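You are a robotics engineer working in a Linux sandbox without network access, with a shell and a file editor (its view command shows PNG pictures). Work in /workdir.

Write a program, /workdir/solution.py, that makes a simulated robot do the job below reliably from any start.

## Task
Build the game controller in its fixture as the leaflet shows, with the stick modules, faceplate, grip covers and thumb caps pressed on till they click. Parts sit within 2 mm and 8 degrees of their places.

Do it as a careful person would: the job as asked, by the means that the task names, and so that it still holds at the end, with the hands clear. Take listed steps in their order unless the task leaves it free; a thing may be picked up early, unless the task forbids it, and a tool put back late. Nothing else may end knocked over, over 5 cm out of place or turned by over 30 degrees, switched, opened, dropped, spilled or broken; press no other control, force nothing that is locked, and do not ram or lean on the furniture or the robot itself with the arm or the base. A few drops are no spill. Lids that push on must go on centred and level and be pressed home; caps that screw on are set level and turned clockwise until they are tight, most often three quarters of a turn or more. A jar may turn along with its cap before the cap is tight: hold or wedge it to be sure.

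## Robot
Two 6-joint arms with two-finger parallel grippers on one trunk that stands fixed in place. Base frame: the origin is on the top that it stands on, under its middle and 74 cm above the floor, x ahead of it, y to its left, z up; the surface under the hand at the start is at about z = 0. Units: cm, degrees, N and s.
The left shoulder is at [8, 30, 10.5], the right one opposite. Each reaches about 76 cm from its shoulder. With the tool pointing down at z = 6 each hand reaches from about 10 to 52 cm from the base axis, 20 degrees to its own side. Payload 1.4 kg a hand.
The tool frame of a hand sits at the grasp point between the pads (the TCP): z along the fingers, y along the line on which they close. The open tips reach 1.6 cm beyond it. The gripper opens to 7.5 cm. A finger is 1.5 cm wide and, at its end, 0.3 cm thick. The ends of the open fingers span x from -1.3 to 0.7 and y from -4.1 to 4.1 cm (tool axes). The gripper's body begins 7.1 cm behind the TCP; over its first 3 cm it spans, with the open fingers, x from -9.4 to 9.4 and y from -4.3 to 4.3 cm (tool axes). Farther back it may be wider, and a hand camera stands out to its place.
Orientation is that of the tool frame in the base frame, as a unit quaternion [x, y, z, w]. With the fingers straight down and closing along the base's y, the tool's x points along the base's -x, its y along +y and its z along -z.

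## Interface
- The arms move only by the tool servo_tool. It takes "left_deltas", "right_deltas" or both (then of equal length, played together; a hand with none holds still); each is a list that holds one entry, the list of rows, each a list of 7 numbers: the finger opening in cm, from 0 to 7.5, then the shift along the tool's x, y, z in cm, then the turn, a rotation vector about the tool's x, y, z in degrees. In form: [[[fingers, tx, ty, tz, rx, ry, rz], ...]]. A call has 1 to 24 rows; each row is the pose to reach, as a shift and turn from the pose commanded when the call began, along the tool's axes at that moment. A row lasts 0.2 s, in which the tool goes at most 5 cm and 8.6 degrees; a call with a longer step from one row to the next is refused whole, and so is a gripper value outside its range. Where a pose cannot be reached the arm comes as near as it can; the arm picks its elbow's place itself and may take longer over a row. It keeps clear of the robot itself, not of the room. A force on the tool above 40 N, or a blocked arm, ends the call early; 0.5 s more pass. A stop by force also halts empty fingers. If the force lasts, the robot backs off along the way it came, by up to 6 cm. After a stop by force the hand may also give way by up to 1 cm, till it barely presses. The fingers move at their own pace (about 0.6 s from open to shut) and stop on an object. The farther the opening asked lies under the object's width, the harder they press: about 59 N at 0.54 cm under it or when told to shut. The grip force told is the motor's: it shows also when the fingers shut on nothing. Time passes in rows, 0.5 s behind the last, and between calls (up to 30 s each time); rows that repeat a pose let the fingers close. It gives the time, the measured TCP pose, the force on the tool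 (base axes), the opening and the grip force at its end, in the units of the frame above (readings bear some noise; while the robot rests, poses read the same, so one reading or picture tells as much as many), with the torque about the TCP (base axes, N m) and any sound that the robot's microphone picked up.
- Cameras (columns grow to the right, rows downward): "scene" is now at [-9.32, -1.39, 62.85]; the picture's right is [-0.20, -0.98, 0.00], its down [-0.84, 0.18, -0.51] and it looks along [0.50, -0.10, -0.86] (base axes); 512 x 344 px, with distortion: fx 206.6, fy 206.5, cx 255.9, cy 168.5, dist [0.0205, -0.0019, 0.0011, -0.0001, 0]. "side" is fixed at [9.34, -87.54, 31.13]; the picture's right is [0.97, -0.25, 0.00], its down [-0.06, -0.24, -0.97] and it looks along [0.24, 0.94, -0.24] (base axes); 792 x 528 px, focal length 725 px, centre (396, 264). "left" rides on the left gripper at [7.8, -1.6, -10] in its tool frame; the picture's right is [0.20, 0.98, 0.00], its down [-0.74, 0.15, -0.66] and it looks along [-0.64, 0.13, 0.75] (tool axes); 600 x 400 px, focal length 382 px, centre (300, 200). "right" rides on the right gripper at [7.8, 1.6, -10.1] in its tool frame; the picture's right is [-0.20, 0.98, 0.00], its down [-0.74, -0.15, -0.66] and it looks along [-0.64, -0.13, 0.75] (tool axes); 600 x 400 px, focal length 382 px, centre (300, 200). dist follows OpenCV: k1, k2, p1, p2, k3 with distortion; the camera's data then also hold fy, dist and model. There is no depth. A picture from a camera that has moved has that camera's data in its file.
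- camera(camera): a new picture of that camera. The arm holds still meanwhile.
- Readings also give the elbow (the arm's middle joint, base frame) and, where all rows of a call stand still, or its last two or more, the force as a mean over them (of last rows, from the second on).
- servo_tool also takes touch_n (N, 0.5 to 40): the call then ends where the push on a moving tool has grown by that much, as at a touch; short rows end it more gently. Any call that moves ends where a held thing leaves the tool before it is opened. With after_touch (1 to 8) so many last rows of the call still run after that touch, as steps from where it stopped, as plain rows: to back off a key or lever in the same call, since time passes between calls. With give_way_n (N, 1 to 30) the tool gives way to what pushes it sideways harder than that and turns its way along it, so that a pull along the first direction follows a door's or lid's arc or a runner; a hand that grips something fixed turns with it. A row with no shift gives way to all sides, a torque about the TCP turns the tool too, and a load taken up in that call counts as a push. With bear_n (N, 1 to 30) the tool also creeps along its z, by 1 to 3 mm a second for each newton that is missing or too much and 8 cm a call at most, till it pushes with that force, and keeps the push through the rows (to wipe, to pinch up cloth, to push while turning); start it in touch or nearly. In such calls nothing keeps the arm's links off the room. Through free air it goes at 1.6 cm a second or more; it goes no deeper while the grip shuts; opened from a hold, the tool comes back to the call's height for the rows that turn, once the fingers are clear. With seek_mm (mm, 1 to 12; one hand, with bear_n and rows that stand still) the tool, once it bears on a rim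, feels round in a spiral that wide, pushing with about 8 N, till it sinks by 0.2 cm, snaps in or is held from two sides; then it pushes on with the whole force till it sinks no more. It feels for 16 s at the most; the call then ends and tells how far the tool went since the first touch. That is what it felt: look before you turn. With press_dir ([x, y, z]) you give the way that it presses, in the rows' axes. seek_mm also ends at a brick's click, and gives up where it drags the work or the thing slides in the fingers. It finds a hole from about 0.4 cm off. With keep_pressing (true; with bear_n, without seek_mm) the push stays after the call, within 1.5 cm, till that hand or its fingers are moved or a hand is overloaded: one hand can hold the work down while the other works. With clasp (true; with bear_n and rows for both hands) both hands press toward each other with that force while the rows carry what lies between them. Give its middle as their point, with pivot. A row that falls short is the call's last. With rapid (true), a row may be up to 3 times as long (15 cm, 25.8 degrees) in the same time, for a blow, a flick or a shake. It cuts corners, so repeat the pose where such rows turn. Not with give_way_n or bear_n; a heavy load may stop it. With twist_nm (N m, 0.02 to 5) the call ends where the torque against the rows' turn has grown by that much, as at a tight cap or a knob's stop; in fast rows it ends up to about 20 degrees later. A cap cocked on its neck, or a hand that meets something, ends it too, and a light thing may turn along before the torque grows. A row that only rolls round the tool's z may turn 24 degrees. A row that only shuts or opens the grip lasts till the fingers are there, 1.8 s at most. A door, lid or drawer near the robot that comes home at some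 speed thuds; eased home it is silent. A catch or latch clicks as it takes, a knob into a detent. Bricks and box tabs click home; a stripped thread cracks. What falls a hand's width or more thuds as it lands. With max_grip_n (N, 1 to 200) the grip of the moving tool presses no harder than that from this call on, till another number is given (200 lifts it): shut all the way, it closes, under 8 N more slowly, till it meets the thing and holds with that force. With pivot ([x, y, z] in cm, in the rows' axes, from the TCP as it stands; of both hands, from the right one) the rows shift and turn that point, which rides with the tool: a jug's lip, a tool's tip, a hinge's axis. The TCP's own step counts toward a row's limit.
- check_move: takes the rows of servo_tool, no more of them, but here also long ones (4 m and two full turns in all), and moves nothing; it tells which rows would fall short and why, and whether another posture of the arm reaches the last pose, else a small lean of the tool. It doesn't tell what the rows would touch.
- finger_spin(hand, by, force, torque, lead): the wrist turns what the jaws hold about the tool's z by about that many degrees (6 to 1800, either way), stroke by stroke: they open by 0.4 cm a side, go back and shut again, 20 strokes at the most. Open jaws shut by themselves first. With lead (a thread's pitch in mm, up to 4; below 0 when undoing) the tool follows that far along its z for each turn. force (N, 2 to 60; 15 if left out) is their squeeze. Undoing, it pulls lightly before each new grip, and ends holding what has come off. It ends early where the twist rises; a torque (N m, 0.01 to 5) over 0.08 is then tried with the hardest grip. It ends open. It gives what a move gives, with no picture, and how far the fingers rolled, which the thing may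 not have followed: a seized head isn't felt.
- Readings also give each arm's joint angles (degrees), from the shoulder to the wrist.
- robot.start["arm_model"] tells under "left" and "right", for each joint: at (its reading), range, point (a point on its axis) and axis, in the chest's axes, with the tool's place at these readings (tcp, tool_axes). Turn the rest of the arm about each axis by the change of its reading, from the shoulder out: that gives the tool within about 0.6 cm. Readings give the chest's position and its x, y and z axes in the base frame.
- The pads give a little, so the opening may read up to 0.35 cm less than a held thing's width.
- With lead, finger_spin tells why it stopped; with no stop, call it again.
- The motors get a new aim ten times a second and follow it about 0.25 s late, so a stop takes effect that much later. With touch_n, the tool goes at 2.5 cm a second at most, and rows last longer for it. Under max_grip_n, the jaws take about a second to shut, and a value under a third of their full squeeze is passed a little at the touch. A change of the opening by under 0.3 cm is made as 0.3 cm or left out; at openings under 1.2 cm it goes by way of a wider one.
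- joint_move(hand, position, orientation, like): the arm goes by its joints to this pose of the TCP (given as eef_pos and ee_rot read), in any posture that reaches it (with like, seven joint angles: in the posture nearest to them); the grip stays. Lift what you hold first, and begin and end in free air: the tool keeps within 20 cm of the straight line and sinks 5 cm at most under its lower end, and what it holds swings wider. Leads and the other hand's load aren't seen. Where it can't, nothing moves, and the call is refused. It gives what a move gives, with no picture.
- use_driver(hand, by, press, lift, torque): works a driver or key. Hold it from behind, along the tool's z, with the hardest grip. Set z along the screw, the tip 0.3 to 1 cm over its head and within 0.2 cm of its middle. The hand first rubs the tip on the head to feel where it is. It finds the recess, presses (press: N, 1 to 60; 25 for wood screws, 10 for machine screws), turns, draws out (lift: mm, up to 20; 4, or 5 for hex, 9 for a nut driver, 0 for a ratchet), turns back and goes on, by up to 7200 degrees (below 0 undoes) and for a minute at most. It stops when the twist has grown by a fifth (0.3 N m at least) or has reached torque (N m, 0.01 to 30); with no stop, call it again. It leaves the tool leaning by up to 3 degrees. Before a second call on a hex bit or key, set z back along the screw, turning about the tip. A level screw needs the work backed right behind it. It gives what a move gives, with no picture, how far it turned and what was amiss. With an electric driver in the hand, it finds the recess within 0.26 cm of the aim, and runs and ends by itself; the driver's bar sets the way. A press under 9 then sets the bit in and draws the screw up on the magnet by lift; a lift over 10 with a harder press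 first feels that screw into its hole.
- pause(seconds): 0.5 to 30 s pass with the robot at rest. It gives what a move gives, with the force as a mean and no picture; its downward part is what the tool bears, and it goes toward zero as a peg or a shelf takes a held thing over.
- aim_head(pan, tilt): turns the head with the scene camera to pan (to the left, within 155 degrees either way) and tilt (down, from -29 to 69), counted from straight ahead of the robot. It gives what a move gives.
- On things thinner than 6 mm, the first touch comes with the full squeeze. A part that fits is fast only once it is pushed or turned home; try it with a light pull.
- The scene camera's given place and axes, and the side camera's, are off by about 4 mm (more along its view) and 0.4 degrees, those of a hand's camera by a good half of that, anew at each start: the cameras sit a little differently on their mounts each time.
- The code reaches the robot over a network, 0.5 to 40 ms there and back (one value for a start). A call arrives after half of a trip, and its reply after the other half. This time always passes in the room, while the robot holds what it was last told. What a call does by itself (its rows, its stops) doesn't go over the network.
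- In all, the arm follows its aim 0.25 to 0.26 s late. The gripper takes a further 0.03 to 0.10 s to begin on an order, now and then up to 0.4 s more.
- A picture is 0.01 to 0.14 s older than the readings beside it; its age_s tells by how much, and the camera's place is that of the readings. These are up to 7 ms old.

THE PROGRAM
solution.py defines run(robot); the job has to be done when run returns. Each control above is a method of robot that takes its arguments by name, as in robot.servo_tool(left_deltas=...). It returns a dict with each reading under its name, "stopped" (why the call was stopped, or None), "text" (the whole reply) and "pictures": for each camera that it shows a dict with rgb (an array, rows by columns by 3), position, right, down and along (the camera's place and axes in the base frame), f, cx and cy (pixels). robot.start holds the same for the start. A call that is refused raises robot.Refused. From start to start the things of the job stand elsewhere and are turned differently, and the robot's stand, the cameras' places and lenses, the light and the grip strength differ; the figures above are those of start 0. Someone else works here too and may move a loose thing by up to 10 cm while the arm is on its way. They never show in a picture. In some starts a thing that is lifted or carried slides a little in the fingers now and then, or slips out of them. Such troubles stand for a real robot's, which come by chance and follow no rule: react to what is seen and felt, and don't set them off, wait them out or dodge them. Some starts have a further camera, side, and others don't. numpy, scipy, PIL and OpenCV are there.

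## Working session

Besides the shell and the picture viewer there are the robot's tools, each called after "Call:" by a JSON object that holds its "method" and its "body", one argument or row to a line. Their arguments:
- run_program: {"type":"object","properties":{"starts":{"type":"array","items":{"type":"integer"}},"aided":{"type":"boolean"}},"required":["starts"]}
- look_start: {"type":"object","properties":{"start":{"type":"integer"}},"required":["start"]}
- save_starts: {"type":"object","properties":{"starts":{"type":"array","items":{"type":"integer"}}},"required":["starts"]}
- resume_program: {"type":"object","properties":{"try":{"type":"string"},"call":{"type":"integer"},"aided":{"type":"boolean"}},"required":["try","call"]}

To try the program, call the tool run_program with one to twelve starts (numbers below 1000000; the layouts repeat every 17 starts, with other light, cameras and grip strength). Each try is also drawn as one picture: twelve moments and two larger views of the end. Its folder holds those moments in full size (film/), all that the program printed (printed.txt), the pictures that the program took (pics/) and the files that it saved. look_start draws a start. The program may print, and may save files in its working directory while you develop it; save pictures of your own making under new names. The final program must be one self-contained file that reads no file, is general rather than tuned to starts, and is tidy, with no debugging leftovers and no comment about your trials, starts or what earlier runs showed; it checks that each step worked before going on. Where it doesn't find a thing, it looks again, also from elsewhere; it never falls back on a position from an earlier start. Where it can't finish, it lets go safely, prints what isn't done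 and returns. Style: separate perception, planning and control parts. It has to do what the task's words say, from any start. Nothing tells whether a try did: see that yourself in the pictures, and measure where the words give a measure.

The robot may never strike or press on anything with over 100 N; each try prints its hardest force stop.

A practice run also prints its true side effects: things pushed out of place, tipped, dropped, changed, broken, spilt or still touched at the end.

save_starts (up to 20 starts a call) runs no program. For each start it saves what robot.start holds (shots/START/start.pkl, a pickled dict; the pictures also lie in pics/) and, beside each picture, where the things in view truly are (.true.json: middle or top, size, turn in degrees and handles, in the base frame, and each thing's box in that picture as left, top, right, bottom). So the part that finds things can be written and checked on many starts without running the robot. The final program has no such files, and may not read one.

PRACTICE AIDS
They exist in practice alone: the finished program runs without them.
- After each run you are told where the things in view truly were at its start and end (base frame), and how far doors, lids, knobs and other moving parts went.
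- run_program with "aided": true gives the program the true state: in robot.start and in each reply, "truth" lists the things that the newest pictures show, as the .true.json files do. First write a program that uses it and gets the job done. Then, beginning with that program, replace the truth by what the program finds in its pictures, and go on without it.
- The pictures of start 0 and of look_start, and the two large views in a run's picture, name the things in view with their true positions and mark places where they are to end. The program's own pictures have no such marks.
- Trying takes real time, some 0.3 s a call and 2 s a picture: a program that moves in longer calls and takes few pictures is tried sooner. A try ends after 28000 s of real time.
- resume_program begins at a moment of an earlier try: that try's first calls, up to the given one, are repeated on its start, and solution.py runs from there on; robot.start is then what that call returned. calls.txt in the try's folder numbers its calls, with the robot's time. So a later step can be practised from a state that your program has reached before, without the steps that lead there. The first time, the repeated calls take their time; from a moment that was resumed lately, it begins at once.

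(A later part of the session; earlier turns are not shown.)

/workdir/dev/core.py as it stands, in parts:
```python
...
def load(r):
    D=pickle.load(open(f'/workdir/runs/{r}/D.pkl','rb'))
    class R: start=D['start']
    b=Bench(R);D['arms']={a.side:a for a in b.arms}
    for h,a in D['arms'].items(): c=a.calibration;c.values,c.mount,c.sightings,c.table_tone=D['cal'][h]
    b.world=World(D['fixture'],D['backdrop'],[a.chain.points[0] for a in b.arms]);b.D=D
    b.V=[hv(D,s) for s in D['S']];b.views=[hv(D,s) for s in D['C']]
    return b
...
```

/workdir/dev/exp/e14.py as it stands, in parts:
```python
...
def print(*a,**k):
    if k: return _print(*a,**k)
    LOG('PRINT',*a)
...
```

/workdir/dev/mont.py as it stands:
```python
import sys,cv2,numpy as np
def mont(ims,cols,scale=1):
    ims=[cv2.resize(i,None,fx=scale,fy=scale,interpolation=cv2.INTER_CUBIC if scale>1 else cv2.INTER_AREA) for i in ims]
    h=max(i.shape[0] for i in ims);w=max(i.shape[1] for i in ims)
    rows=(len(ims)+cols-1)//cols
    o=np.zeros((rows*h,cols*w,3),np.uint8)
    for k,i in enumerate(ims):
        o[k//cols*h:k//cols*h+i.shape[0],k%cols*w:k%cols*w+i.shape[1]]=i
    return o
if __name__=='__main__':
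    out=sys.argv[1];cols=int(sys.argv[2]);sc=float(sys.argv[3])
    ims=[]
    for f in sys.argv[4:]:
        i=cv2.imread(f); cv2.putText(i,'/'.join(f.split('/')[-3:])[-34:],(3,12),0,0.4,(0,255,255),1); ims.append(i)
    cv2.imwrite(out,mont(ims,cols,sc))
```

```bash
cd /workdir; cat src/25_parts.py; cat src/49_holding.py
```

```text
class Shape:
    """A kind of part. Its frame lies under it, with the fixture's axes once the part is seated.

    It looks the same after each of its turns. A pinch is (x, y, direction, width, heights, handicap):
    where the fingers may close across it. A soft part is squeezed to a share of its width. A plain
    part looks the same upside down, and is taken to stand neither so nor on end.
    """

    def __init__(self, name, mesh, symmetry, pinches, stand=0.0, squeeze=1.0, plain=False):
        self.name, self.mesh, self.pinches, self.stand, self.squeeze = name, mesh, pinches, stand, squeeze
        self.turns = np.array([flat(yaw=yaw) for yaw in range(0, 360, 360 // symmetry)])
        self.round, self.plain = symmetry > 4, plain
        volumes = np.linalg.det(mesh.triangles)
        self.middle = volumes @ mesh.triangles.sum(1) / 4 / volumes.sum()
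        self.extent = np.ptp(mesh.points, axis=0)
        self.size = self.extent.max()
        hull = ConvexHull(mesh.points)
        self.hull = mesh.points[hull.vertices]
        self.rests = [flat(*-self.middle[:2])] + self.lying(self.firm_ups(hull.equations))
        areas = np.linalg.norm(np.cross(*np.moveaxis(mesh.triangles[:, 1:] - mesh.triangles[:, :1], 1, 0)), axis=1)
        paints, which = np.unique(mesh.colours, axis=0, return_inverse=True)
        self.paints = paints[np.bincount(which.ravel(), areas) > 0.01 * areas.sum()]

    def middle_height(self, up):
        """How high the middle is over a table when a direction of the part points up."""
        return ((self.middle - self.hull) @ up).max()

    def tipping_angle(self, axis):
        """How far the part can lean about an axis and still fall back onto its base."""
        return np.argmax(np.diff([self.middle_height(rot(angle * axis)[2]) for angle in range(91)]) < 0)

    def leaning(self, turn):
        """The pose on a table after a turn, given as a rotation vector."""
        return pose((0, 0, -(self.hull @ rot(turn)[2]).min()), rot(turn))

    def lying(self, ups):
        """Poses on a table, with the middle over the origin, that turn these directions upward, without repeats."""
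        chosen, poses = [np.array([0.0, 0.0, 1.0])], []
        for up in ups:
            unlikely = self.plain and (up[2] < -0.1 or up[2] < 0.1 and self.middle_height(up) > self.middle[2] + 0.05)
            if not unlikely and (self.turns[:, :3, :3] @ up @ np.transpose(chosen)).max() < (0.995 if self.size > 10 else 0.96):
                turn = pose(rotation=Rotation.align_vectors([(0, 0, 1)], [up])[0].as_matrix())
                poses.append(flat(*-apply(turn, self.middle)[:2], -lowest(turn, self.hull)) @ turn)
                chosen.append(up)
        return poses

    def firm_ups(self, planes):
        """The directions that point up when the part lies firmly on a plane of its hull, unlike each other."""
        depths = -(planes[:, :3] @ self.middle + planes[:, 3])
        ups = [np.array([0.0, 0.0, 1.0])]
        for depth, up in zip(np.sort(depths), -planes[np.argsort(depths), :3]):
            firm = (planes[:, :3] @ (self.middle - depth * up) + planes[:, 3] < 1e-4).all()
            if firm and (self.turns[:, :3, :3] @ up @ np.transpose(ups)).max() < 0.9 and depth < depths.min() + 1.2:
                ups.append(up)
        return ups

    @cached_property
    def tumbles(self):
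        """Poses in which the part may lean on something."""
        tilts = (8, 17, 28) if self.size > 10 else (20, 45, 68, 90, 115, 140, 165)
        return self.rests[:1] + self.lying([rot((0, 0, side)) @ rot((0, tilt, 0))[:, 2] for tilt in tilts for side in range(0, 360, 30)])


def turned_apart(shape, one, other):
    """The angle between two poses of a shape, but for its symmetry."""
    if shape.round:
        return tilt_of(inv(one) @ other)
    traces = np.einsum("ij,kji->k", (inv(one) @ other)[:3, :3], shape.turns[:, :3, :3])
    return np.arccos(np.clip((traces.max() - 1) / 2, -1, 1)) / DEG


def face_button(name, colour):
    return Shape(name + " face button", button_mesh(colour), 24, [(0, 0, 0, 1.07, (0.6, 0.9, 1.2, 1.35), 0)], plain=True)


def stick_module(name, colour):
    return Shape(name + " stick module", module_mesh(colour), 1,
                 [(0.13, 0, 0, 1.58, (0.8, 0.95, 1.1), 0), (0, -0.02, 90, 1.88, (1.15, 1.25), 1.5)]
                 + [(0, 0, direction, 0.39, (1.9, 2.1), 12) for direction in range(0, 180, 30)])


def thumb_cap(name, colour):
    pinches = [(0, 0, 0, 1.77, (1.3, 1.45), 0), (0, 0, 0, 0.89, (0.3, 0.55), 6)]
    return Shape(name + " thumb cap", cap_mesh(colour), 24, pinches, squeeze=0.89)


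def grip_cover(name, side):
    mesh = cover_mesh() if side > 0 else cover_mesh().mirrored()
    return Shape(name + " grip cover", mesh, 1, [(-0.05, 0.15 * side, 0, 3.75, (0.7, 0.9, 1.1), 0),
                                                 (0.2, 0.1 * side, 90 - 7 * side, 3.2, (0.7, 0.9, 1.1), 3)])


MOTOR = Shape("rumble motor", motor_mesh(), 1, [(0, 0, 90, 1.6, (0.7, 0.9, 1.0, 1.1), 0), (-0.3, 0, 0, 2.09, (0.9, 1.0, 1.1), 3)])
BATTERY = Shape("battery pack", battery_mesh(), 2, [(0, 0, 90, 4.6, (0.45, 0.55, 0.65), 0), (0, 0, 0, 3.0, (0.45, 0.55, 0.65), 0)], plain=True)
SHOULDER = Shape("shoulder button", shoulder_mesh(), 1,
                 [(0.22, 0, 0, 1.33, (0.7, 0.9, 1.0, 1.1, 1.25), 0), (0.45, 0, 90, 2.42, (0.7, 0.9, 1.0, 1.1, 1.25), 3)], plain=True)
BOARD = Shape("circuit board", board_mesh(), 1,
              [(0, y, 0, 4.33, (0.02, 0.1), abs(y) / 2) for y in (0, -1.6, 1.6)] + [(1.68, 0, 0, 0.8, (0.65, 0.75), 3)], stand=0.9)
FACEPLATE = Shape("faceplate", faceplate_mesh(), 1, [(0, y, 0, 5.67, (0.9, 1.2, 1.5), abs(y) / 2) for y in (0, -2.5, 2.5)])
PAD = Shape("direction pad", pad_mesh(), 4, [(0, 0, 0, 2.54, (1.6, 1.7), 0), (0, 0, 0, 0.87, (0.5, 0.8), 3)])
CENTRE = Shape("centre button", centre_mesh(), 2,
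               [(0, 0, 0, 0.84, (0.6, 0.9, 1.1, 1.25), 0), (0, 0, 90, 1.74, (0.6, 0.9, 1.1, 1.25), 0.5)], plain=True)


class Step:
    """One part's way into its seat. Poses are given in the fixture's frame.

    From the entry height over the seat on, the part is guided. It may be let go from the release
    height; if it has none, it has to be pressed till it clicks. The pushes are points to press on.
    """

    def __init__(self, shape, seat, entry, release=None, pushes=None):
        self.shape, self.seat, self.entry = shape, seat, entry
        self.clicks, self.release = release is None, release or 0.0
        self.pushes = pushes or [(0, 0, shape.extent[2])]

    def nearest_seat(self, at):
        """Of the seat's turns that look alike, the one nearest to a pose."""
        seats = self.seat @ self.shape.turns
        return seats[np.argmax(np.einsum("kij,ij->k", seats[:, :3, :3], at[:3, :3]))]

    def offsets(self, at):
        """How far a pose is beside the seat, above it and turned from it."""
        off = inv(self.seat) @ at
        return np.hypot(*off[:2, 3]), off[2, 3], turned_apart(self.shape, np.eye(4), off)

    def guides(self, at):
        """Whether a part in this pose would go home if pushed."""
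        beside, above, turned = self.offsets(at)
        return beside < 0.25 and -0.3 < above < self.entry + (0.1 if self.clicks else -0.05) and turned < (12 if self.clicks else 30)

    def holds(self, at):
        """Whether a part in this pose is home."""
        beside, above, turned = self.offsets(at)
        return beside < 0.2 and abs(above) < 0.25 and turned < 8


def leaflet():
    """The steps in the leaflet's order."""
    board, plate = flat(1.56, 0, 2.56), flat(1.90, 0, 2.76)
    sides = (("orange", ORANGE, 1), ("purple", PURPLE, -1))
    sticks = {side: board @ flat(-0.819, 2.099 * side, 0.161) for side in (1, -1)}
    buttons = (("yellow", (180, 155, 34)), ("green", (40, 119, 58)), ("blue", (46, 93, 164)), ("red", (155, 50, 45)))
    sunk = 0.78
    return [
        *(Step(MOTOR, flat(-2.32, 6.49 * side, 2.257), 0.43, 0.1) for side in (1, -1)),
        Step(BATTERY, flat(1.341, 0, 1.547), 0.48, 0.25),
        *(Step(SHOULDER, flat(4.625, 3.996 * side, 2.019), 0.71, 0.2) for side in (1, -1)),
        Step(BOARD, board, 1.03, 0.45, [(1.68, 0, 0.99)]),
        *(Step(stick_module(name, colour), sticks[side], 0.3) for name, colour, side in sides),
        *(Step(grip_cover(name, side), flat(-2.9, 6.3 * side, 2.75), 0.45) for name, side in (("left", 1), ("right", -1))),
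        Step(FACEPLATE, plate, 0.45, pushes=[(0, y, 2.07) for y in (0, 3.5, -3.2)]),
        *(Step(face_button(*button), plate @ flat(x, y, sunk), 1.29, 0.6) for button, (x, y) in zip(buttons, circle(0.149, -5.308, 1.203, 4))),
        Step(CENTRE, plate @ flat(1.352, 0, sunk + 0.04), 1.25, 0.5),
        Step(PAD, plate @ flat(0.149, 5.308, sunk), 1.29, 0.3),
        *(Step(thumb_cap(name, colour), sticks[side] @ flat(z=1.5), 0.7) for name, colour, side in sides)]


STEPS = leaflet()
# =====================================================================================
# Perception, part 6: a part in the hand, and its seat
# =====================================================================================


def neighbours(world, place, reach, without=None):
    """Meshes and poses of the known things that come near a place."""
    return [(mesh, at) for mesh, at in world.items(without) + [(TRAY, tray) for tray in world.trays]
            if np.linalg.norm(at[:2, 3] - place[:2]) < 0.7 * mesh.size + reach]


def follow_up(view, world, thing, across):
    """The pose of a thing that may have shifted a little over the table, and its edges' support."""
    others = neighbours(world, thing.middle, thing.shape.size + 2, thing)
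    doubt = thing.doubt + level_doubt(thing.at, across, 0.02, 0.1, 10 * across)
    (fit,) = locate([view], thing.shape.mesh, thing.at, doubt, others, Fit.ROUGH if across > 0.15 else Fit.FINE)[2]
    return view.camera @ fit.at, fit.support


def paint_shares(view, shape, mesh, poses, others):
    """For poses of a mesh in the camera's frame: the pixels that show it, and how like the shape's paints all pixels look."""
    x0, y0, x1, y1 = window = view.window(np.vstack([apply(at, mesh.points) for at in poses]), 2)
    if x1 <= x0 or y1 <= y0:
        raise Trouble("the %s is out of sight" % shape.name)
    drawings = (Drawing(view, [(mesh, at)] + in_camera(view, others), window, view.up) for at in poses)
    masks = [(drawing.owners[drawing.face] == 0) & ~view.hidden[y0:y1, x0:x1] for drawing in drawings]
    return masks, np.max([likeness(view.tones[y0:y1, x0:x1], paint) for paint in shape.paints], 0)


class Hold:
    """A thing between an arm's fingers, with its pose in the tool frame."""

    def __init__(self, arm, thing, grasp, view, world):
        """The view shows the fingers shut on the thing while that still stands where it stood."""
        self.arm, self.thing, self.shape, self.width = arm, thing, thing.shape, arm.width if grasp.loose else float(grasp.widths)
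        self.mesh = self.shape.mesh.moved(np.diag([self.shape.squeeze, 1, 1, 1]))
        turns = inv(view.tool) @ thing.at @ self.shape.turns
        was = turns[np.argmax(np.einsum("kij,ji->k", turns[:, :3, :3], grasp.tools[:3, :3]))]
        pad = pose(PAD_SPOT)
        free = twist_of(inv(pad) @ was @ grasp.tools @ pad) * (1, 0, 1, 0, 1, 0)
        self.pose = pad @ step_of(free) @ inv(pad) @ inv(grasp.tools)
        doubt = level_doubt(view.tool @ self.pose, 0.15, 0.02, 0.1, 0.1) + self.pad_doubt(spread(0, 0, 0, 0.7, 1.5, 1.0))
        fit = self.fit(view, neighbours(world, thing.middle, self.shape.size + 2, thing), doubt, Fit.ROUGH)
        self.pose = self.first_pose = view.mount @ fit.at
        self.support = fit.support

    def pad_doubt(self, covariance):
        return carried_doubt(inv(self.pose) @ pose(PAD_SPOT), covariance)

    def fit(self, view, others, doubt, stages):
        return Fit(view, self.mesh, inv(view.mount) @ self.pose, doubt, in_camera(view, others), stages)

    def track(self, view, others):
        """Looks whether the thing sits in the fingers as it did, and finds its new pose if it has slid."""
        if self.arm.width < self.width - 0.6:
            self.arm.lost = True
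            raise Trouble("the %s is no longer in the fingers" % self.shape.name)
        least = spread(0.01, 0.01, 0.01, 0.2, 0.2, 0.2)
        sinking = np.r_[0.4 * view.tool[2, :3] * (1, 0, 1), 0, 0, 0]
        still = self.fit(view, others, self.pad_doubt(least), Fit.FINE[1:])
        doubt, best = self.pad_doubt(least + spread(0.1, 0, 0.1, 0, 6, 0) + np.outer(sinking, sinking)), 0.12
        for slid in [self.fit(view, others, doubt, stages) for stages in (Fit.FINE, Fit.WIDE)]:
            (old, new), like = paint_shares(view, self.shape, self.mesh, (still.at, slid.at), others)
            paint = ((like - 0.5) * (new * 1.0 - old)).sum() / max((new != old).sum(), 20)
            slide = twist_of(inv(still.at) @ slid.at)
            gain = slid.support - still.support + 0.15 * paint - 0.005 * slide @ np.linalg.solve(doubt, slide)
            if gain > best and paint > -0.3:
                self.pose, best = view.mount @ slid.at, gain
                LOG('SLID', round(still.support, 2), round(slid.support, 2), round(paint, 2), slide)  #D
        LOG('track', round(still.support, 2))  #D
        moved = twist_of(pose(-PAD_SPOT) @ self.pose @ inv(self.first_pose) @ pose(PAD_SPOT))
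        if np.linalg.norm(moved[:3]) > 0.8 or abs(moved[4]) > 25:
            raise Trouble("the %s has slid too far in the fingers" % self.shape.name)

    def misjudged(self, height):
        """Notes that the thing is higher than was thought. It is taken to lie on the same line of sight, whose length a picture tells poorly."""
        sight = unit(self.arm.calibration.camera()[:3, 3] - apply(self.pose, self.shape.middle))
        shift = pose(sight * height / max(self.arm.tool()[2, :3] @ sight, 0.7))
        self.pose, self.first_pose = shift @ self.pose, shift @ self.first_pose

    def points(self):
        """Points of the thing, in the tool frame."""
        corners = self.shape.hull[::max(1, len(self.shape.hull) // 24)]
        return apply(self.pose, np.vstack([corners, corners / 2]))


def sight_fixture(view, world, others):
    """The fixture's pose by this picture, in the frame in which the arm reckoned its camera."""
    seen = inv(view.camera) @ world.fixture
    fit = Fit(view, world.assembly(), seen, carried_doubt(inv(seen), 4 * CAMERA_DOUBT), in_camera(view, others), Fit.ROUGH)
    if fit.support < 0.35:
        raise Trouble("the fixture is not seen where it was")
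    SHOW(view, fit)  #D
    return view.camera @ fit.at


def sight_in_seat(view, world, thing, step):
    """The thing as it lies in a step's seat by this picture, home or stuck on the way, with a score that tells if it is there at all."""
    shape, fixture = thing.shape, sight_fixture(view, world, [(thing.shape.mesh, thing.at)])
    others, seat = [(world.assembly(), fixture)], inv(view.camera) @ fixture @ step.nearest_seat(inv(world.fixture) @ thing.at)

    def sight(start, doubt, handicap):
        fit = Fit(view, shape.mesh, seat @ start, doubt, in_camera(view, others), Fit.ROUGH)
        (shown,), like = paint_shares(view, shape, shape.mesh, [fit.at], others)
        paint = like[shown].sum() / max(shown.sum(), 50)
        found = Thing(shape, world.fixture @ inv(fixture) @ view.camera @ fit.at, fit.covariance, fit.support * min(paint / 0.6, 1.0) - handicap)
        found.log = fit, paint  #D
        return found

    heights, lean = np.arange(0.45, step.entry - 0.15, 0.45), min(12, 30 / shape.size)
    loosely = spread(0.08, 0.08, 0.3, lean / 2, lean / 2, 3)
    sights = [sight(flat(), spread(0.04, 0.04, 0.3, 2, 2, 3), 0)] + [sight(flat(z=height), loosely, 0.08) for height in heights]
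    if max(found.score for found in sights) < 0.55:
        leans = [rot(rot((0, 0, side)) @ (lean, 0, 0)) for side in range(0, 360, 90)]
        sights += [sight(pose((0, 0, height + 0.1), turn), loosely, 0.1) for height in heights for turn in leans]
    best = max(sights, key=lambda found: found.score).log  #D
    SHOW(view, best[0]); LOG('CHECK', round(best[0].support, 2), round(best[1], 2), twist_of(inv(seat) @ best[0].at), np.array([found.score for found in sights]))  #D
    return max(sights, key=lambda found: found.score)
```

```bash
cd /workdir; cat dev/vw.py; cat dev/exp/drop.py 2>/dev/null | head -30; ls runs/042_start9 | head -30; ls runs/042_start9/film
```

```text
# usage: vw.py RUN x,y,z(fixture frame) radius_px call call ...
from core import *
b=load(sys.argv[1]);D=b.D;p=np.array(eval(sys.argv[2]));r=float(sys.argv[3]);ims=[]
calls=[int(c) for c in sys.argv[4:] if '-' not in c]+[k for c in sys.argv[4:] if '-' in c for k in range(int(c.split('-')[0]),int(c.split('-')[1])+1)]
for s in D['shots']:
    if s['call'] in calls:
        v=hv(D,s);c=v.project(apply(inv(v.camera)@(D['fixture'] if not os.environ.get('W') else np.eye(4)),p))
        im=overlay(v,[],[],box=(c[0]-r,c[1]-r,c[0]+r,c[1]+r),size=380)[:379,:379].copy();cv2.putText(im,str(s['call']),(4,16),0,.55,(0,255,255),1);ims.append(im)
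n=min(4,len(ims));ims+=[0*ims[0]]*(-len(ims)%n)
cv2.imwrite('v/s.png',np.vstack([np.hstack(ims[k:k+n]) for k in range(0,len(ims),n)]))
_follow=Arm.follow;DROP=[False];RNG=[None]
def _f(arm,waypoints,speed=4.0,smooth=False):
    if DROP[0] and speed==3.0:
        DROP[0]=False
        aims=arm.aims_along(waypoints,speed,smooth);k=RNG[0].integers(2,len(aims)-2)
        arm.send(aims[:k]);LOG('DROP at',arm.tool()[:3,3]);arm.set_fingers(arm.width+0.9);arm.rest();arm.set_fingers(0.);arm.lost=True
        raise Trouble('DROPPED')
    return _follow(arm,waypoints,speed,smooth)
Arm.follow=_f
_do=Job.do
def _d(b,st):
    if RNG[0] is None: RNG[0]=np.random.default_rng(int(b.robot.start['pictures']['scene']['rgb'].sum()))
    DROP[0]=RNG[0].random()<.3
    try: _do(b,st)
    except Trouble as t:
        _print('FAILED',st.shape.name,t)
        if STEPS.index(st)<11: raise
Job.do=_d
D.pkl
calls.txt
film
film.png
fit_0230.jpg
fit_0232.jpg
fit_0237.jpg
fit_0239.jpg
fit_0244.jpg
fit_0248.jpg
fit_0270.jpg
fit_0272.jpg
fit_0274.jpg
fit_0279.jpg
fit_0283.jpg
fit_0306.jpg
fit_0308.jpg
fit_0312.jpg
fit_0315.jpg
fit_0319.jpg
fit_0339.jpg
fit_0341.jpg
fit_0343.jpg
fit_0346.jpg
fit_0350.jpg
log.txt
pics
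printed.txt
solution.py
state0.pkl
00_0s.png
01_17s.png
02_48s.png
03_107s.png
04_158s.png
05_226s.png
06_335s.png
07_460s.png
08_604s.png
09_749s.png
10_884s.png
11_1025s.png
```

```bash
cd /workdir/dev; python3 - <<'E'
from core import *
b=load('042_start9');D=b.D
print(D.keys());print(D['fixture'])
print([s['call'] for s in D['shots'] if 380<s['call']<450])
E
python3 vw.py 042_start9 "(3,-3,2.5)" 130 386-443; cp v/s.png v/a.png; python3 vw.py 042_start21 "(3,-3,2.5)" 130 526-610
```

```text
dict_keys(['call', 'cal', 'arms', 'working', 'fixture', 'backdrop', 'trays', 'mounts', 'loose', 'seated', 'C', 'start', 'S', 'shots', 'sends', 'holds'])
[[ 1.    0.    0.   31.75]
 [ 0.    1.    0.    4.75]
 [ 0.    0.    1.    0.  ]
 [ 0.    0.    0.    1.  ]]
[392, 395, 399, 405, 411, 414, 417, 420, 423, 427, 433, 436, 439, 443, 449]
```

View /workdir/dev/v/a.png

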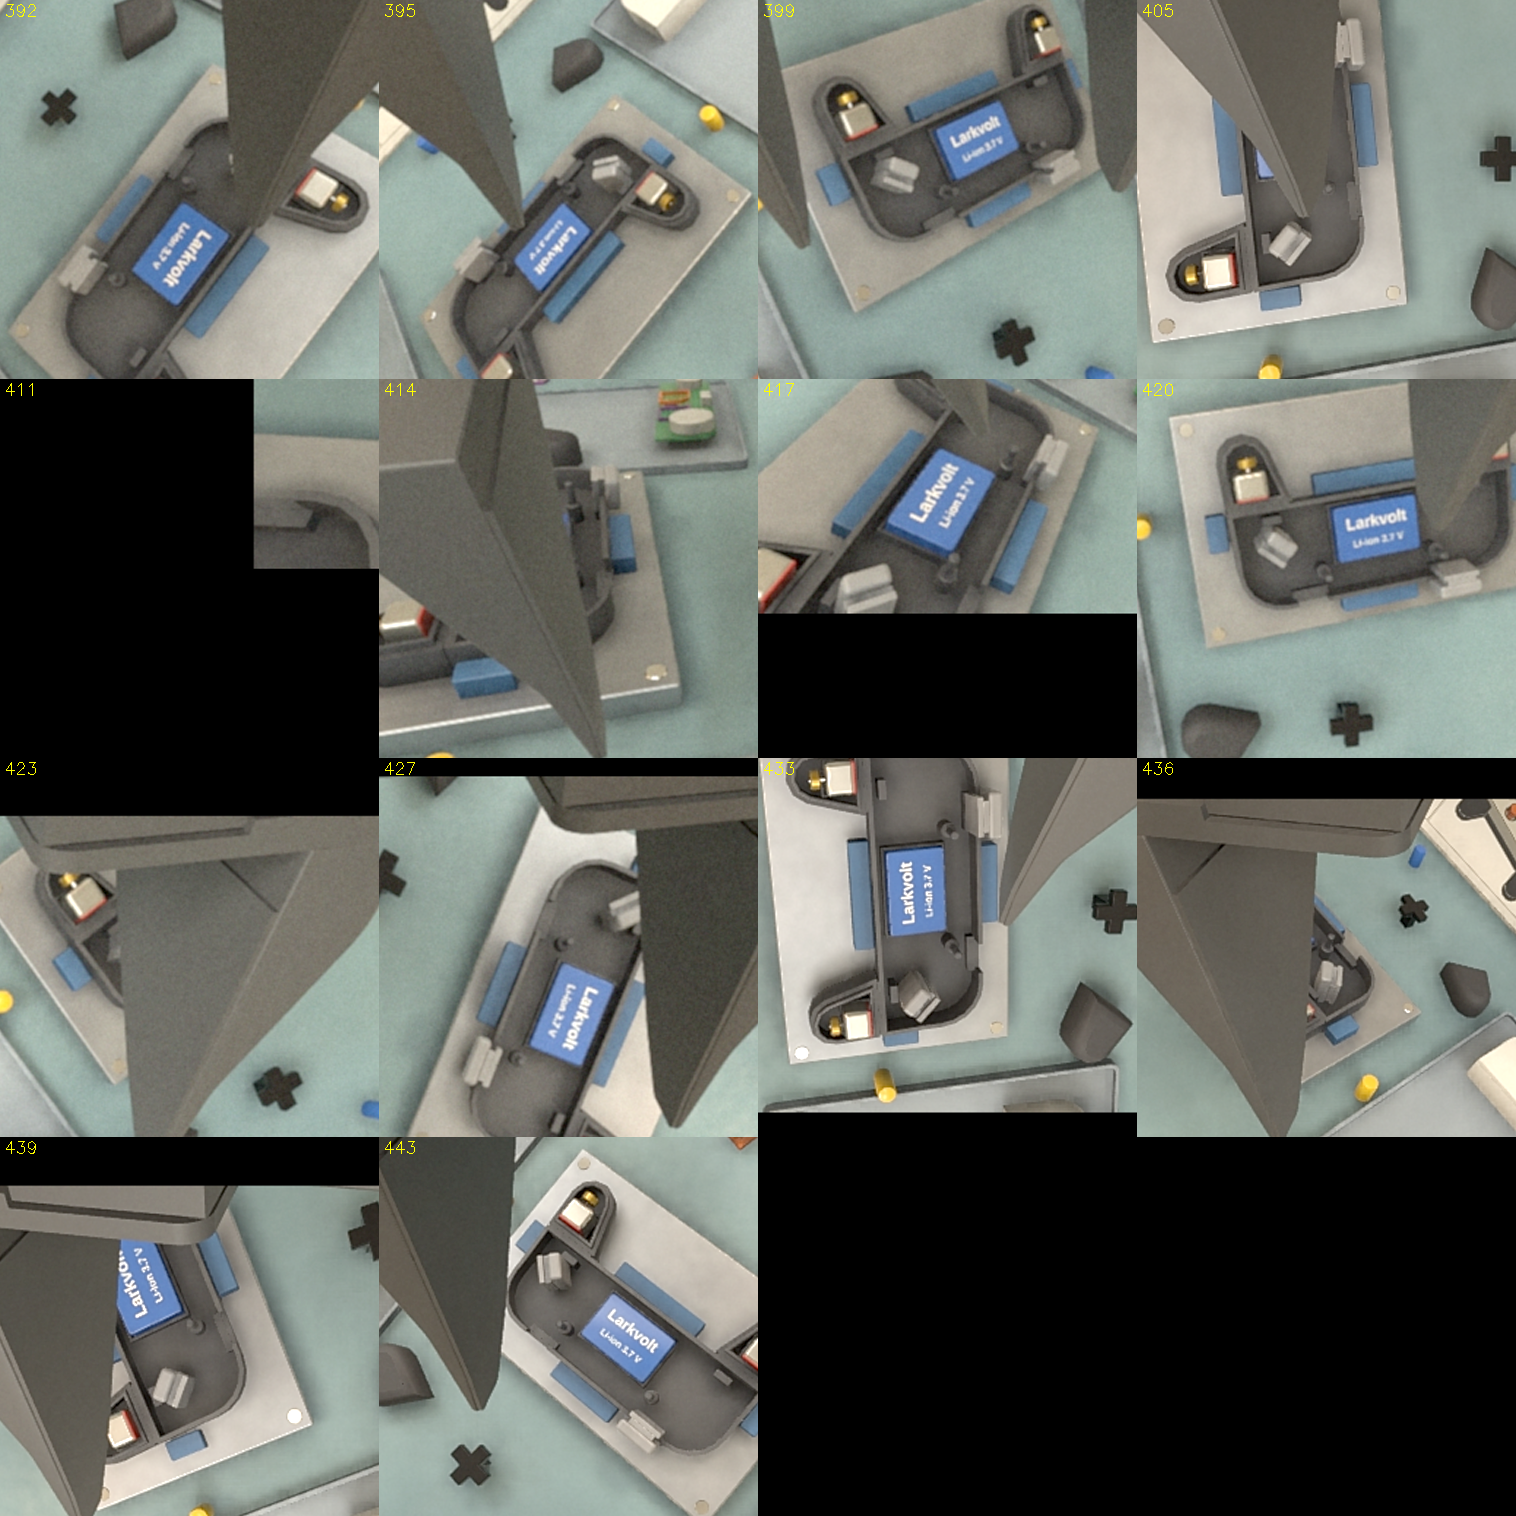

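View /workdir/dev/v/s.png

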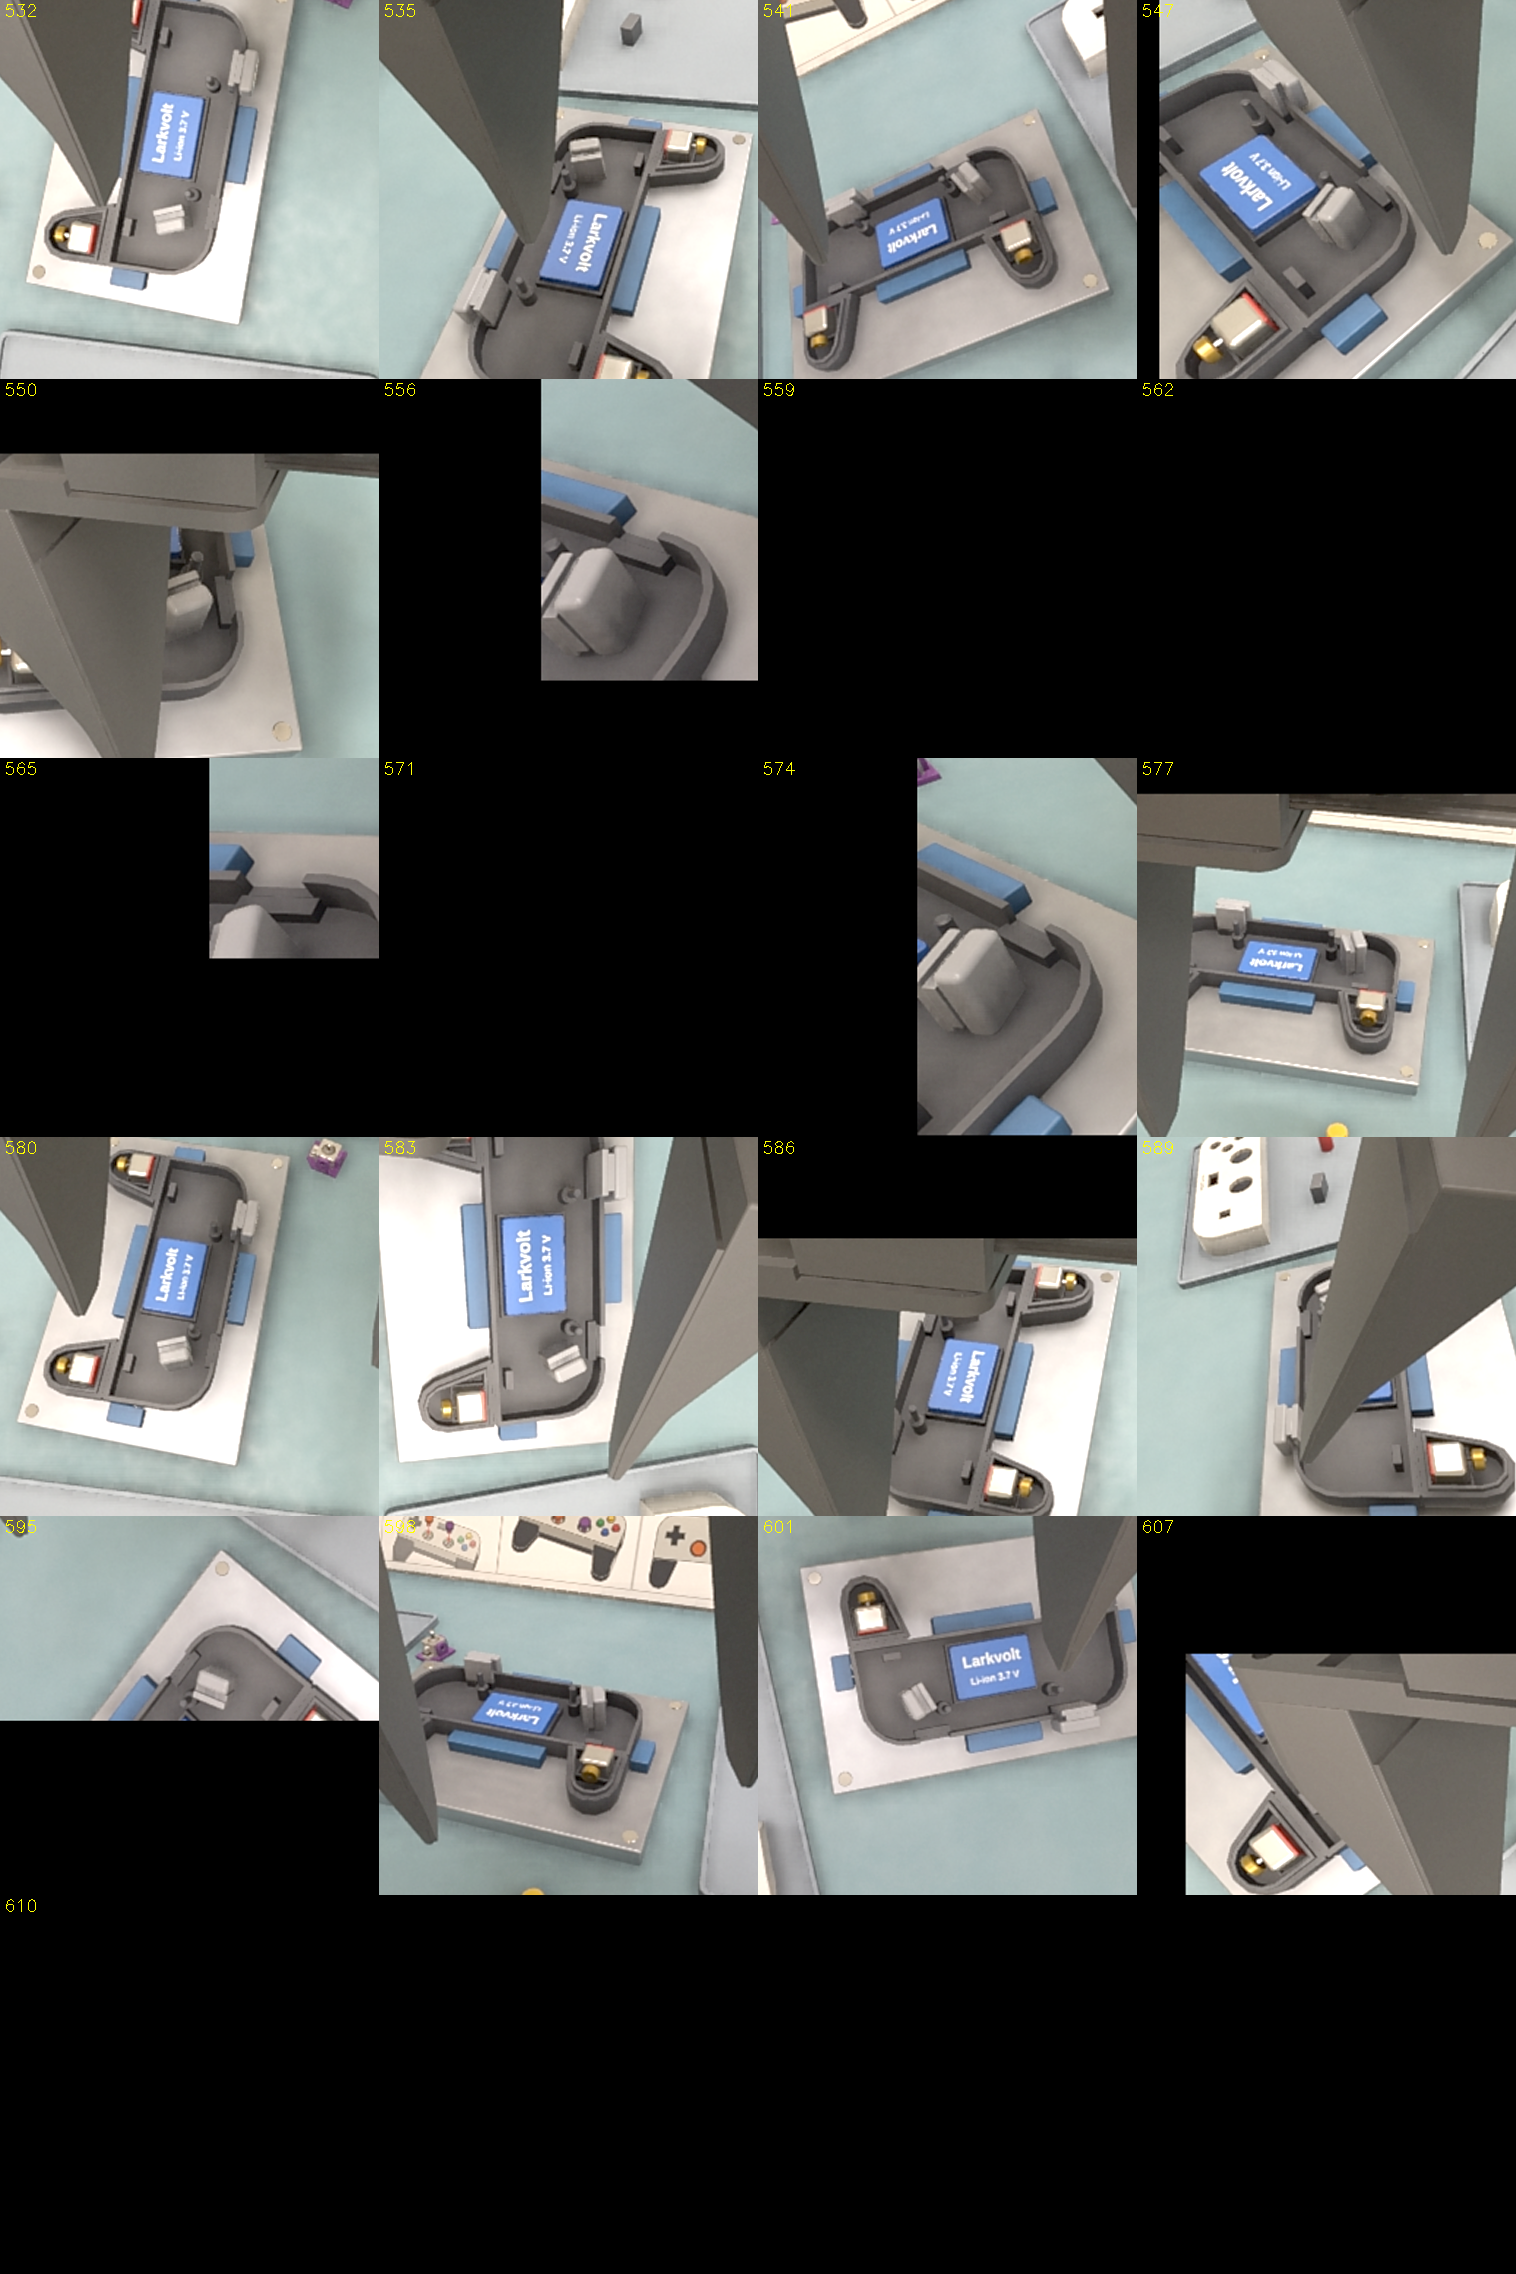

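```bash
cd /workdir; sed -n '/^523 DROP at/,$p' runs/042_start21/log.txt | cut -c1-240 | head -24; echo; sed -n '/^993 DROP at/,$p' runs/042_start17/log.txt | cut -c1-240 | head -30; cat dev/core.py dev/rs.py
```

```text
523 DROP at [33.97 10.67  8.73]
526 TROUBLE DROPPED
526 MISHAP 
526 PRINT Starting again on the shoulder button: DROPPED
541 LOOKED 3 1
550 LOOKED 5 0
550 SEARCHED 13 [] [(array([39.99,  1.31,  1.08]), 0.4), (array([39.9 ,  1.34,  0.92]), 0.39), (array([40.13,  1.52,  1.19]), 0.31), (array([43.46,  1.13,  1.2 ]), 0.25), (array([35.41, -3.64,  1.19]), 0.23), (array([26.21,  0.37,  1.07]), 
559 inspect 0.35 [1.61 0.23 0.29] 89.0
565 inspect 0.21 [2.28 0.31 0.26] 0.0
574 inspect 0.39 [ 0.75 -0.2  -0.01] 0.0
601 LOOKED 8 3
610 LOOKED 10 0
610 SEARCHED 25 [] [(array([40.6 ,  1.39,  1.09]), 0.44), (array([40.28,  1.37,  1.09]), 0.43), (array([40.88, 25.02,  0.77]), 0.36), (array([54.1 , -0.69,  0.79]), 0.34), (array([54.38, 13.8 ,  0.79]), 0.3), (array([54.14,  2.98,  0.79]), 
619 inspect 0.32 [-0.14  0.03  0.09] 0.0
625 inspect 0.36 [0.83 0.12 0.34] 87.8
634 inspect 0.36 [-0.22 -0.14  0.01] 0.1
688 TROUBLE the right arm has no free way
688 LOOKED 17 29
714 TROUBLE the left arm has no free way
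714 LOOKED 24 3
714 SEARCHED None [] [(array([46.56, -8.71,  1.09]), 0.43), (array([ 29.55, -49.14,   0.79]), 0.43), (array([44.95, 33.69,  1.03]), 0.39), (array([54.22,  2.94,  0.79]), 0.39), (array([54.01,  8.47,  0.79]), 0.38), (array([ 46.74, -11.62,  
722 inspect 0.2 [ 0.51 -1.04  0.17] 1.6
729 inspect 0.39 [ 1.1  -2.56 -0.1 ] 22.5
737 inspect 0.26 [ 0.11 -1.46  0.59] 74.7

993 DROP at [33.34 -6.44  7.36]
996 TROUBLE DROPPED
996 MISHAP 
996 PRINT Starting again on the faceplate: DROPPED
1011 LOOKED 3 0
1011 LOOKED 3 0
1011 SEARCHED 13 [array([33.63, -6.03,  4.67])] []
1017 inspect 0.68 [-0.   -0.03  0.05] 4.5
1017 CHECK 0.91 0.98 [ 0.14 -0.03  0.47 -2.64 -2.93  1.49] [0.91]
1017 CHECK 0.87 0.93 [ 0.15 -0.05  0.48 -2.65 -3.89  1.54] [0.87]
1023 TROUBLE the fixture is not seen where it was
1023 MISHAP 
1023 PRINT Starting again on the faceplate: the fixture is not seen where it was
1032 inspect 0.71 [-0.03  0.06 -0.02] 4.5
1032 CHECK 0.88 0.95 [ 0.14 -0.05  0.51 -2.7  -3.1   1.43] [0.88]
1032 CHECK 0.83 0.97 [ 0.15 -0.02  0.43 -2.43 -4.35  1.61] [0.83]
1036 TROUBLE the fixture is not seen where it was
1036 MISHAP 
1036 PRINT Starting again on the faceplate: the fixture is not seen where it was
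1045 inspect 0.7 [ 0.04  0.01 -0.04] 4.1
1045 CHECK 0.88 0.93 [ 0.13 -0.04  0.53 -2.55 -3.21  1.49] [0.88]
1045 CHECK 0.79 0.99 [ 0.09 -0.04  0.46 -2.34 -1.84  1.32] [0.79]
1049 TROUBLE the fixture is not seen where it was
1049 MISHAP 
1049 PRINT Starting again on the faceplate: the fixture is not seen where it was
1058 inspect 0.7 [-0.01  0.06 -0.05] 4.5
1058 CHECK 0.88 0.96 [ 0.14 -0.05  0.52 -2.67 -3.21  1.41] [0.88]
1058 CHECK 0.83 0.97 [ 0.15 -0.02  0.43 -2.31 -4.36  1.56] [0.83]
1062 TROUBLE the fixture is not seen where it was
1062 MISHAP 
import glob,pickle,sys,os,time,json
for _f in sorted(glob.glob('/workdir/src/*.py')):
    exec(compile(open(_f).read(),_f,'exec'))
np.set_printoptions(precision=3,suppress=True,linewidth=200,legacy="1.25")
LOG=SHOW=lambda *a:None
from mont import mont
def camT(p): return pose(p['position'],Rotation.from_matrix(np.array([p['right'],p['down'],p['along']]).T).as_matrix())
def meas(r,h): return pose(r[h+'_eef_pos'],Rotation.from_quat(r[h+'_ee_rot']).as_matrix())
def overlay(view,E,at,zoom=2,box=None,gain=200,gamma=.7,size=None):
    if box is None: box=(0,0,view.width,view.height)
    x0,y0,x1,y1=box
    if size: zoom=size/max(x1-x0,y1-y0)
    M=np.array([[zoom,0,-(x0-.5)*zoom-.5],[0,zoom,-(y0-.5)*zoom-.5]])
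    im=cv2.warpAffine(view.rgb[...,::-1].copy(),M,(int((x1-x0)*zoom),int((y1-y0)*zoom)),flags=cv2.INTER_CUBIC)
    im=(255*np.clip(im/gain,0,1)**gamma).astype(np.uint8)
    for e,a in zip(E,at):
        if not len(e.edge): continue
        p=view.project(apply(a,e.points))@M[:,:2].T+M[:,2]
        w=e.residuals(a,1.5)[1]/np.maximum(e.weight,1e-6) if hasattr(e,'found') else np.ones(len(p))
        for q,ww in zip(p,w): cv2.circle(im,tuple(int(v) for v in q*8),8,(0,255,0) if ww>.35 else (0,0,255),-1,cv2.LINE_AA,3)
    return im[::-1,::-1].copy()
def loadrun(r):
    D=pickle.load(open(f'/workdir/runs/{r}/D2.pkl','rb'))
    class R: start=D['start']
    D['arms']={h:Arm(R,h) for h in('left','right')}
    for h,a in D['arms'].items(): a.calibration.values,a.calibration.mount,a.calibration.sightings=D['cal'][h]
    return D
def hv(D,s):
    return HandView(s['pic'],D['arms'][s['side']].calibration,s['q'],s['strain'],s['width'])

def load(r):
    D=pickle.load(open(f'/workdir/runs/{r}/D.pkl','rb'))
    class R: start=D['start']
    b=Bench(R);D['arms']={a.side:a for a in b.arms}
    for h,a in D['arms'].items(): c=a.calibration;c.values,c.mount,c.sightings,c.table_tone=D['cal'][h]
    b.world=World(D['fixture'],D['backdrop'],[a.chain.points[0] for a in b.arms]);b.D=D
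    b.V=[hv(D,s) for s in D['S']];b.views=[hv(D,s) for s in D['C']]
    return b
def mosaic(V,cell=.2,z=.4,box=(0,70,-75,75)):
    x,y=np.mgrid[box[0]:box[1]:cell,box[2]:box[3]:cell];P=np.dstack([x,y,0*x+z]);o=np.zeros(x.shape+(3,),np.uint8);best=np.zeros(x.shape)
    for v in V:
        c,ok=v.sample(v.rgb,P);d=v.camera[:3,3]-P;q=ok*d[...,2]/(d**2).sum(-1);k=q>best;o[k]=c[k][:,::-1];best[k]=q[k]
    return o
def crops(V,things,n=3,size=150):
    o=[]
    for th in things:
        for v in best_views(V,apply(th.at,th.shape.hull),n):
            seen=inv(v.camera)@th.at;f=Fit(v,th.shape.mesh,seen,carried_doubt(inv(seen),CAMERA_DOUBT));c=v.project(apply(seen,th.shape.middle));r=.9*th.shape.size*v.f/seen[2,3]+6
            o.append(overlay(v,[f.edges],[f.at],box=(c[0]-r,c[1]-r,c[0]+r,c[1]+r),size=size))
    return o
from core import *
exec(open('/workdir/dev/exp/x.py').read().split('def state(b)')[1].join(['def state(b)','']));NCALL=[0]
def at_state(r,k):
    class R: pass
    return restore(R,pickle.load(open(f'/workdir/runs/{r}/state{k}.pkl','rb')),Job)
```

```bash
cd /workdir; grep -n -A8 "def shoulder_mesh" src/20_models.py; cd dev; python3 vw.py 042_start17 "(1.5,0,3.5)" 230 1014-1036
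```

```text
79:def shoulder_mesh():
80-    grey, neck, top = (115, 124, 121), 0.138, 1.577
81-    return join(pebble(neck, 0.885, *both(1.211), 0, 1.580, 0.216, grey),
82-                prism(rect(*both(neck), *both(0.809)), 0, top, grey),
83-                prism(rect(-0.441, -neck, *both(0.988)), 0, top, grey))
84-
85-
86-def board_mesh():
87-    top, pad, back, half = 0.161, (140, 145, 133), 2.166, 7.182
```

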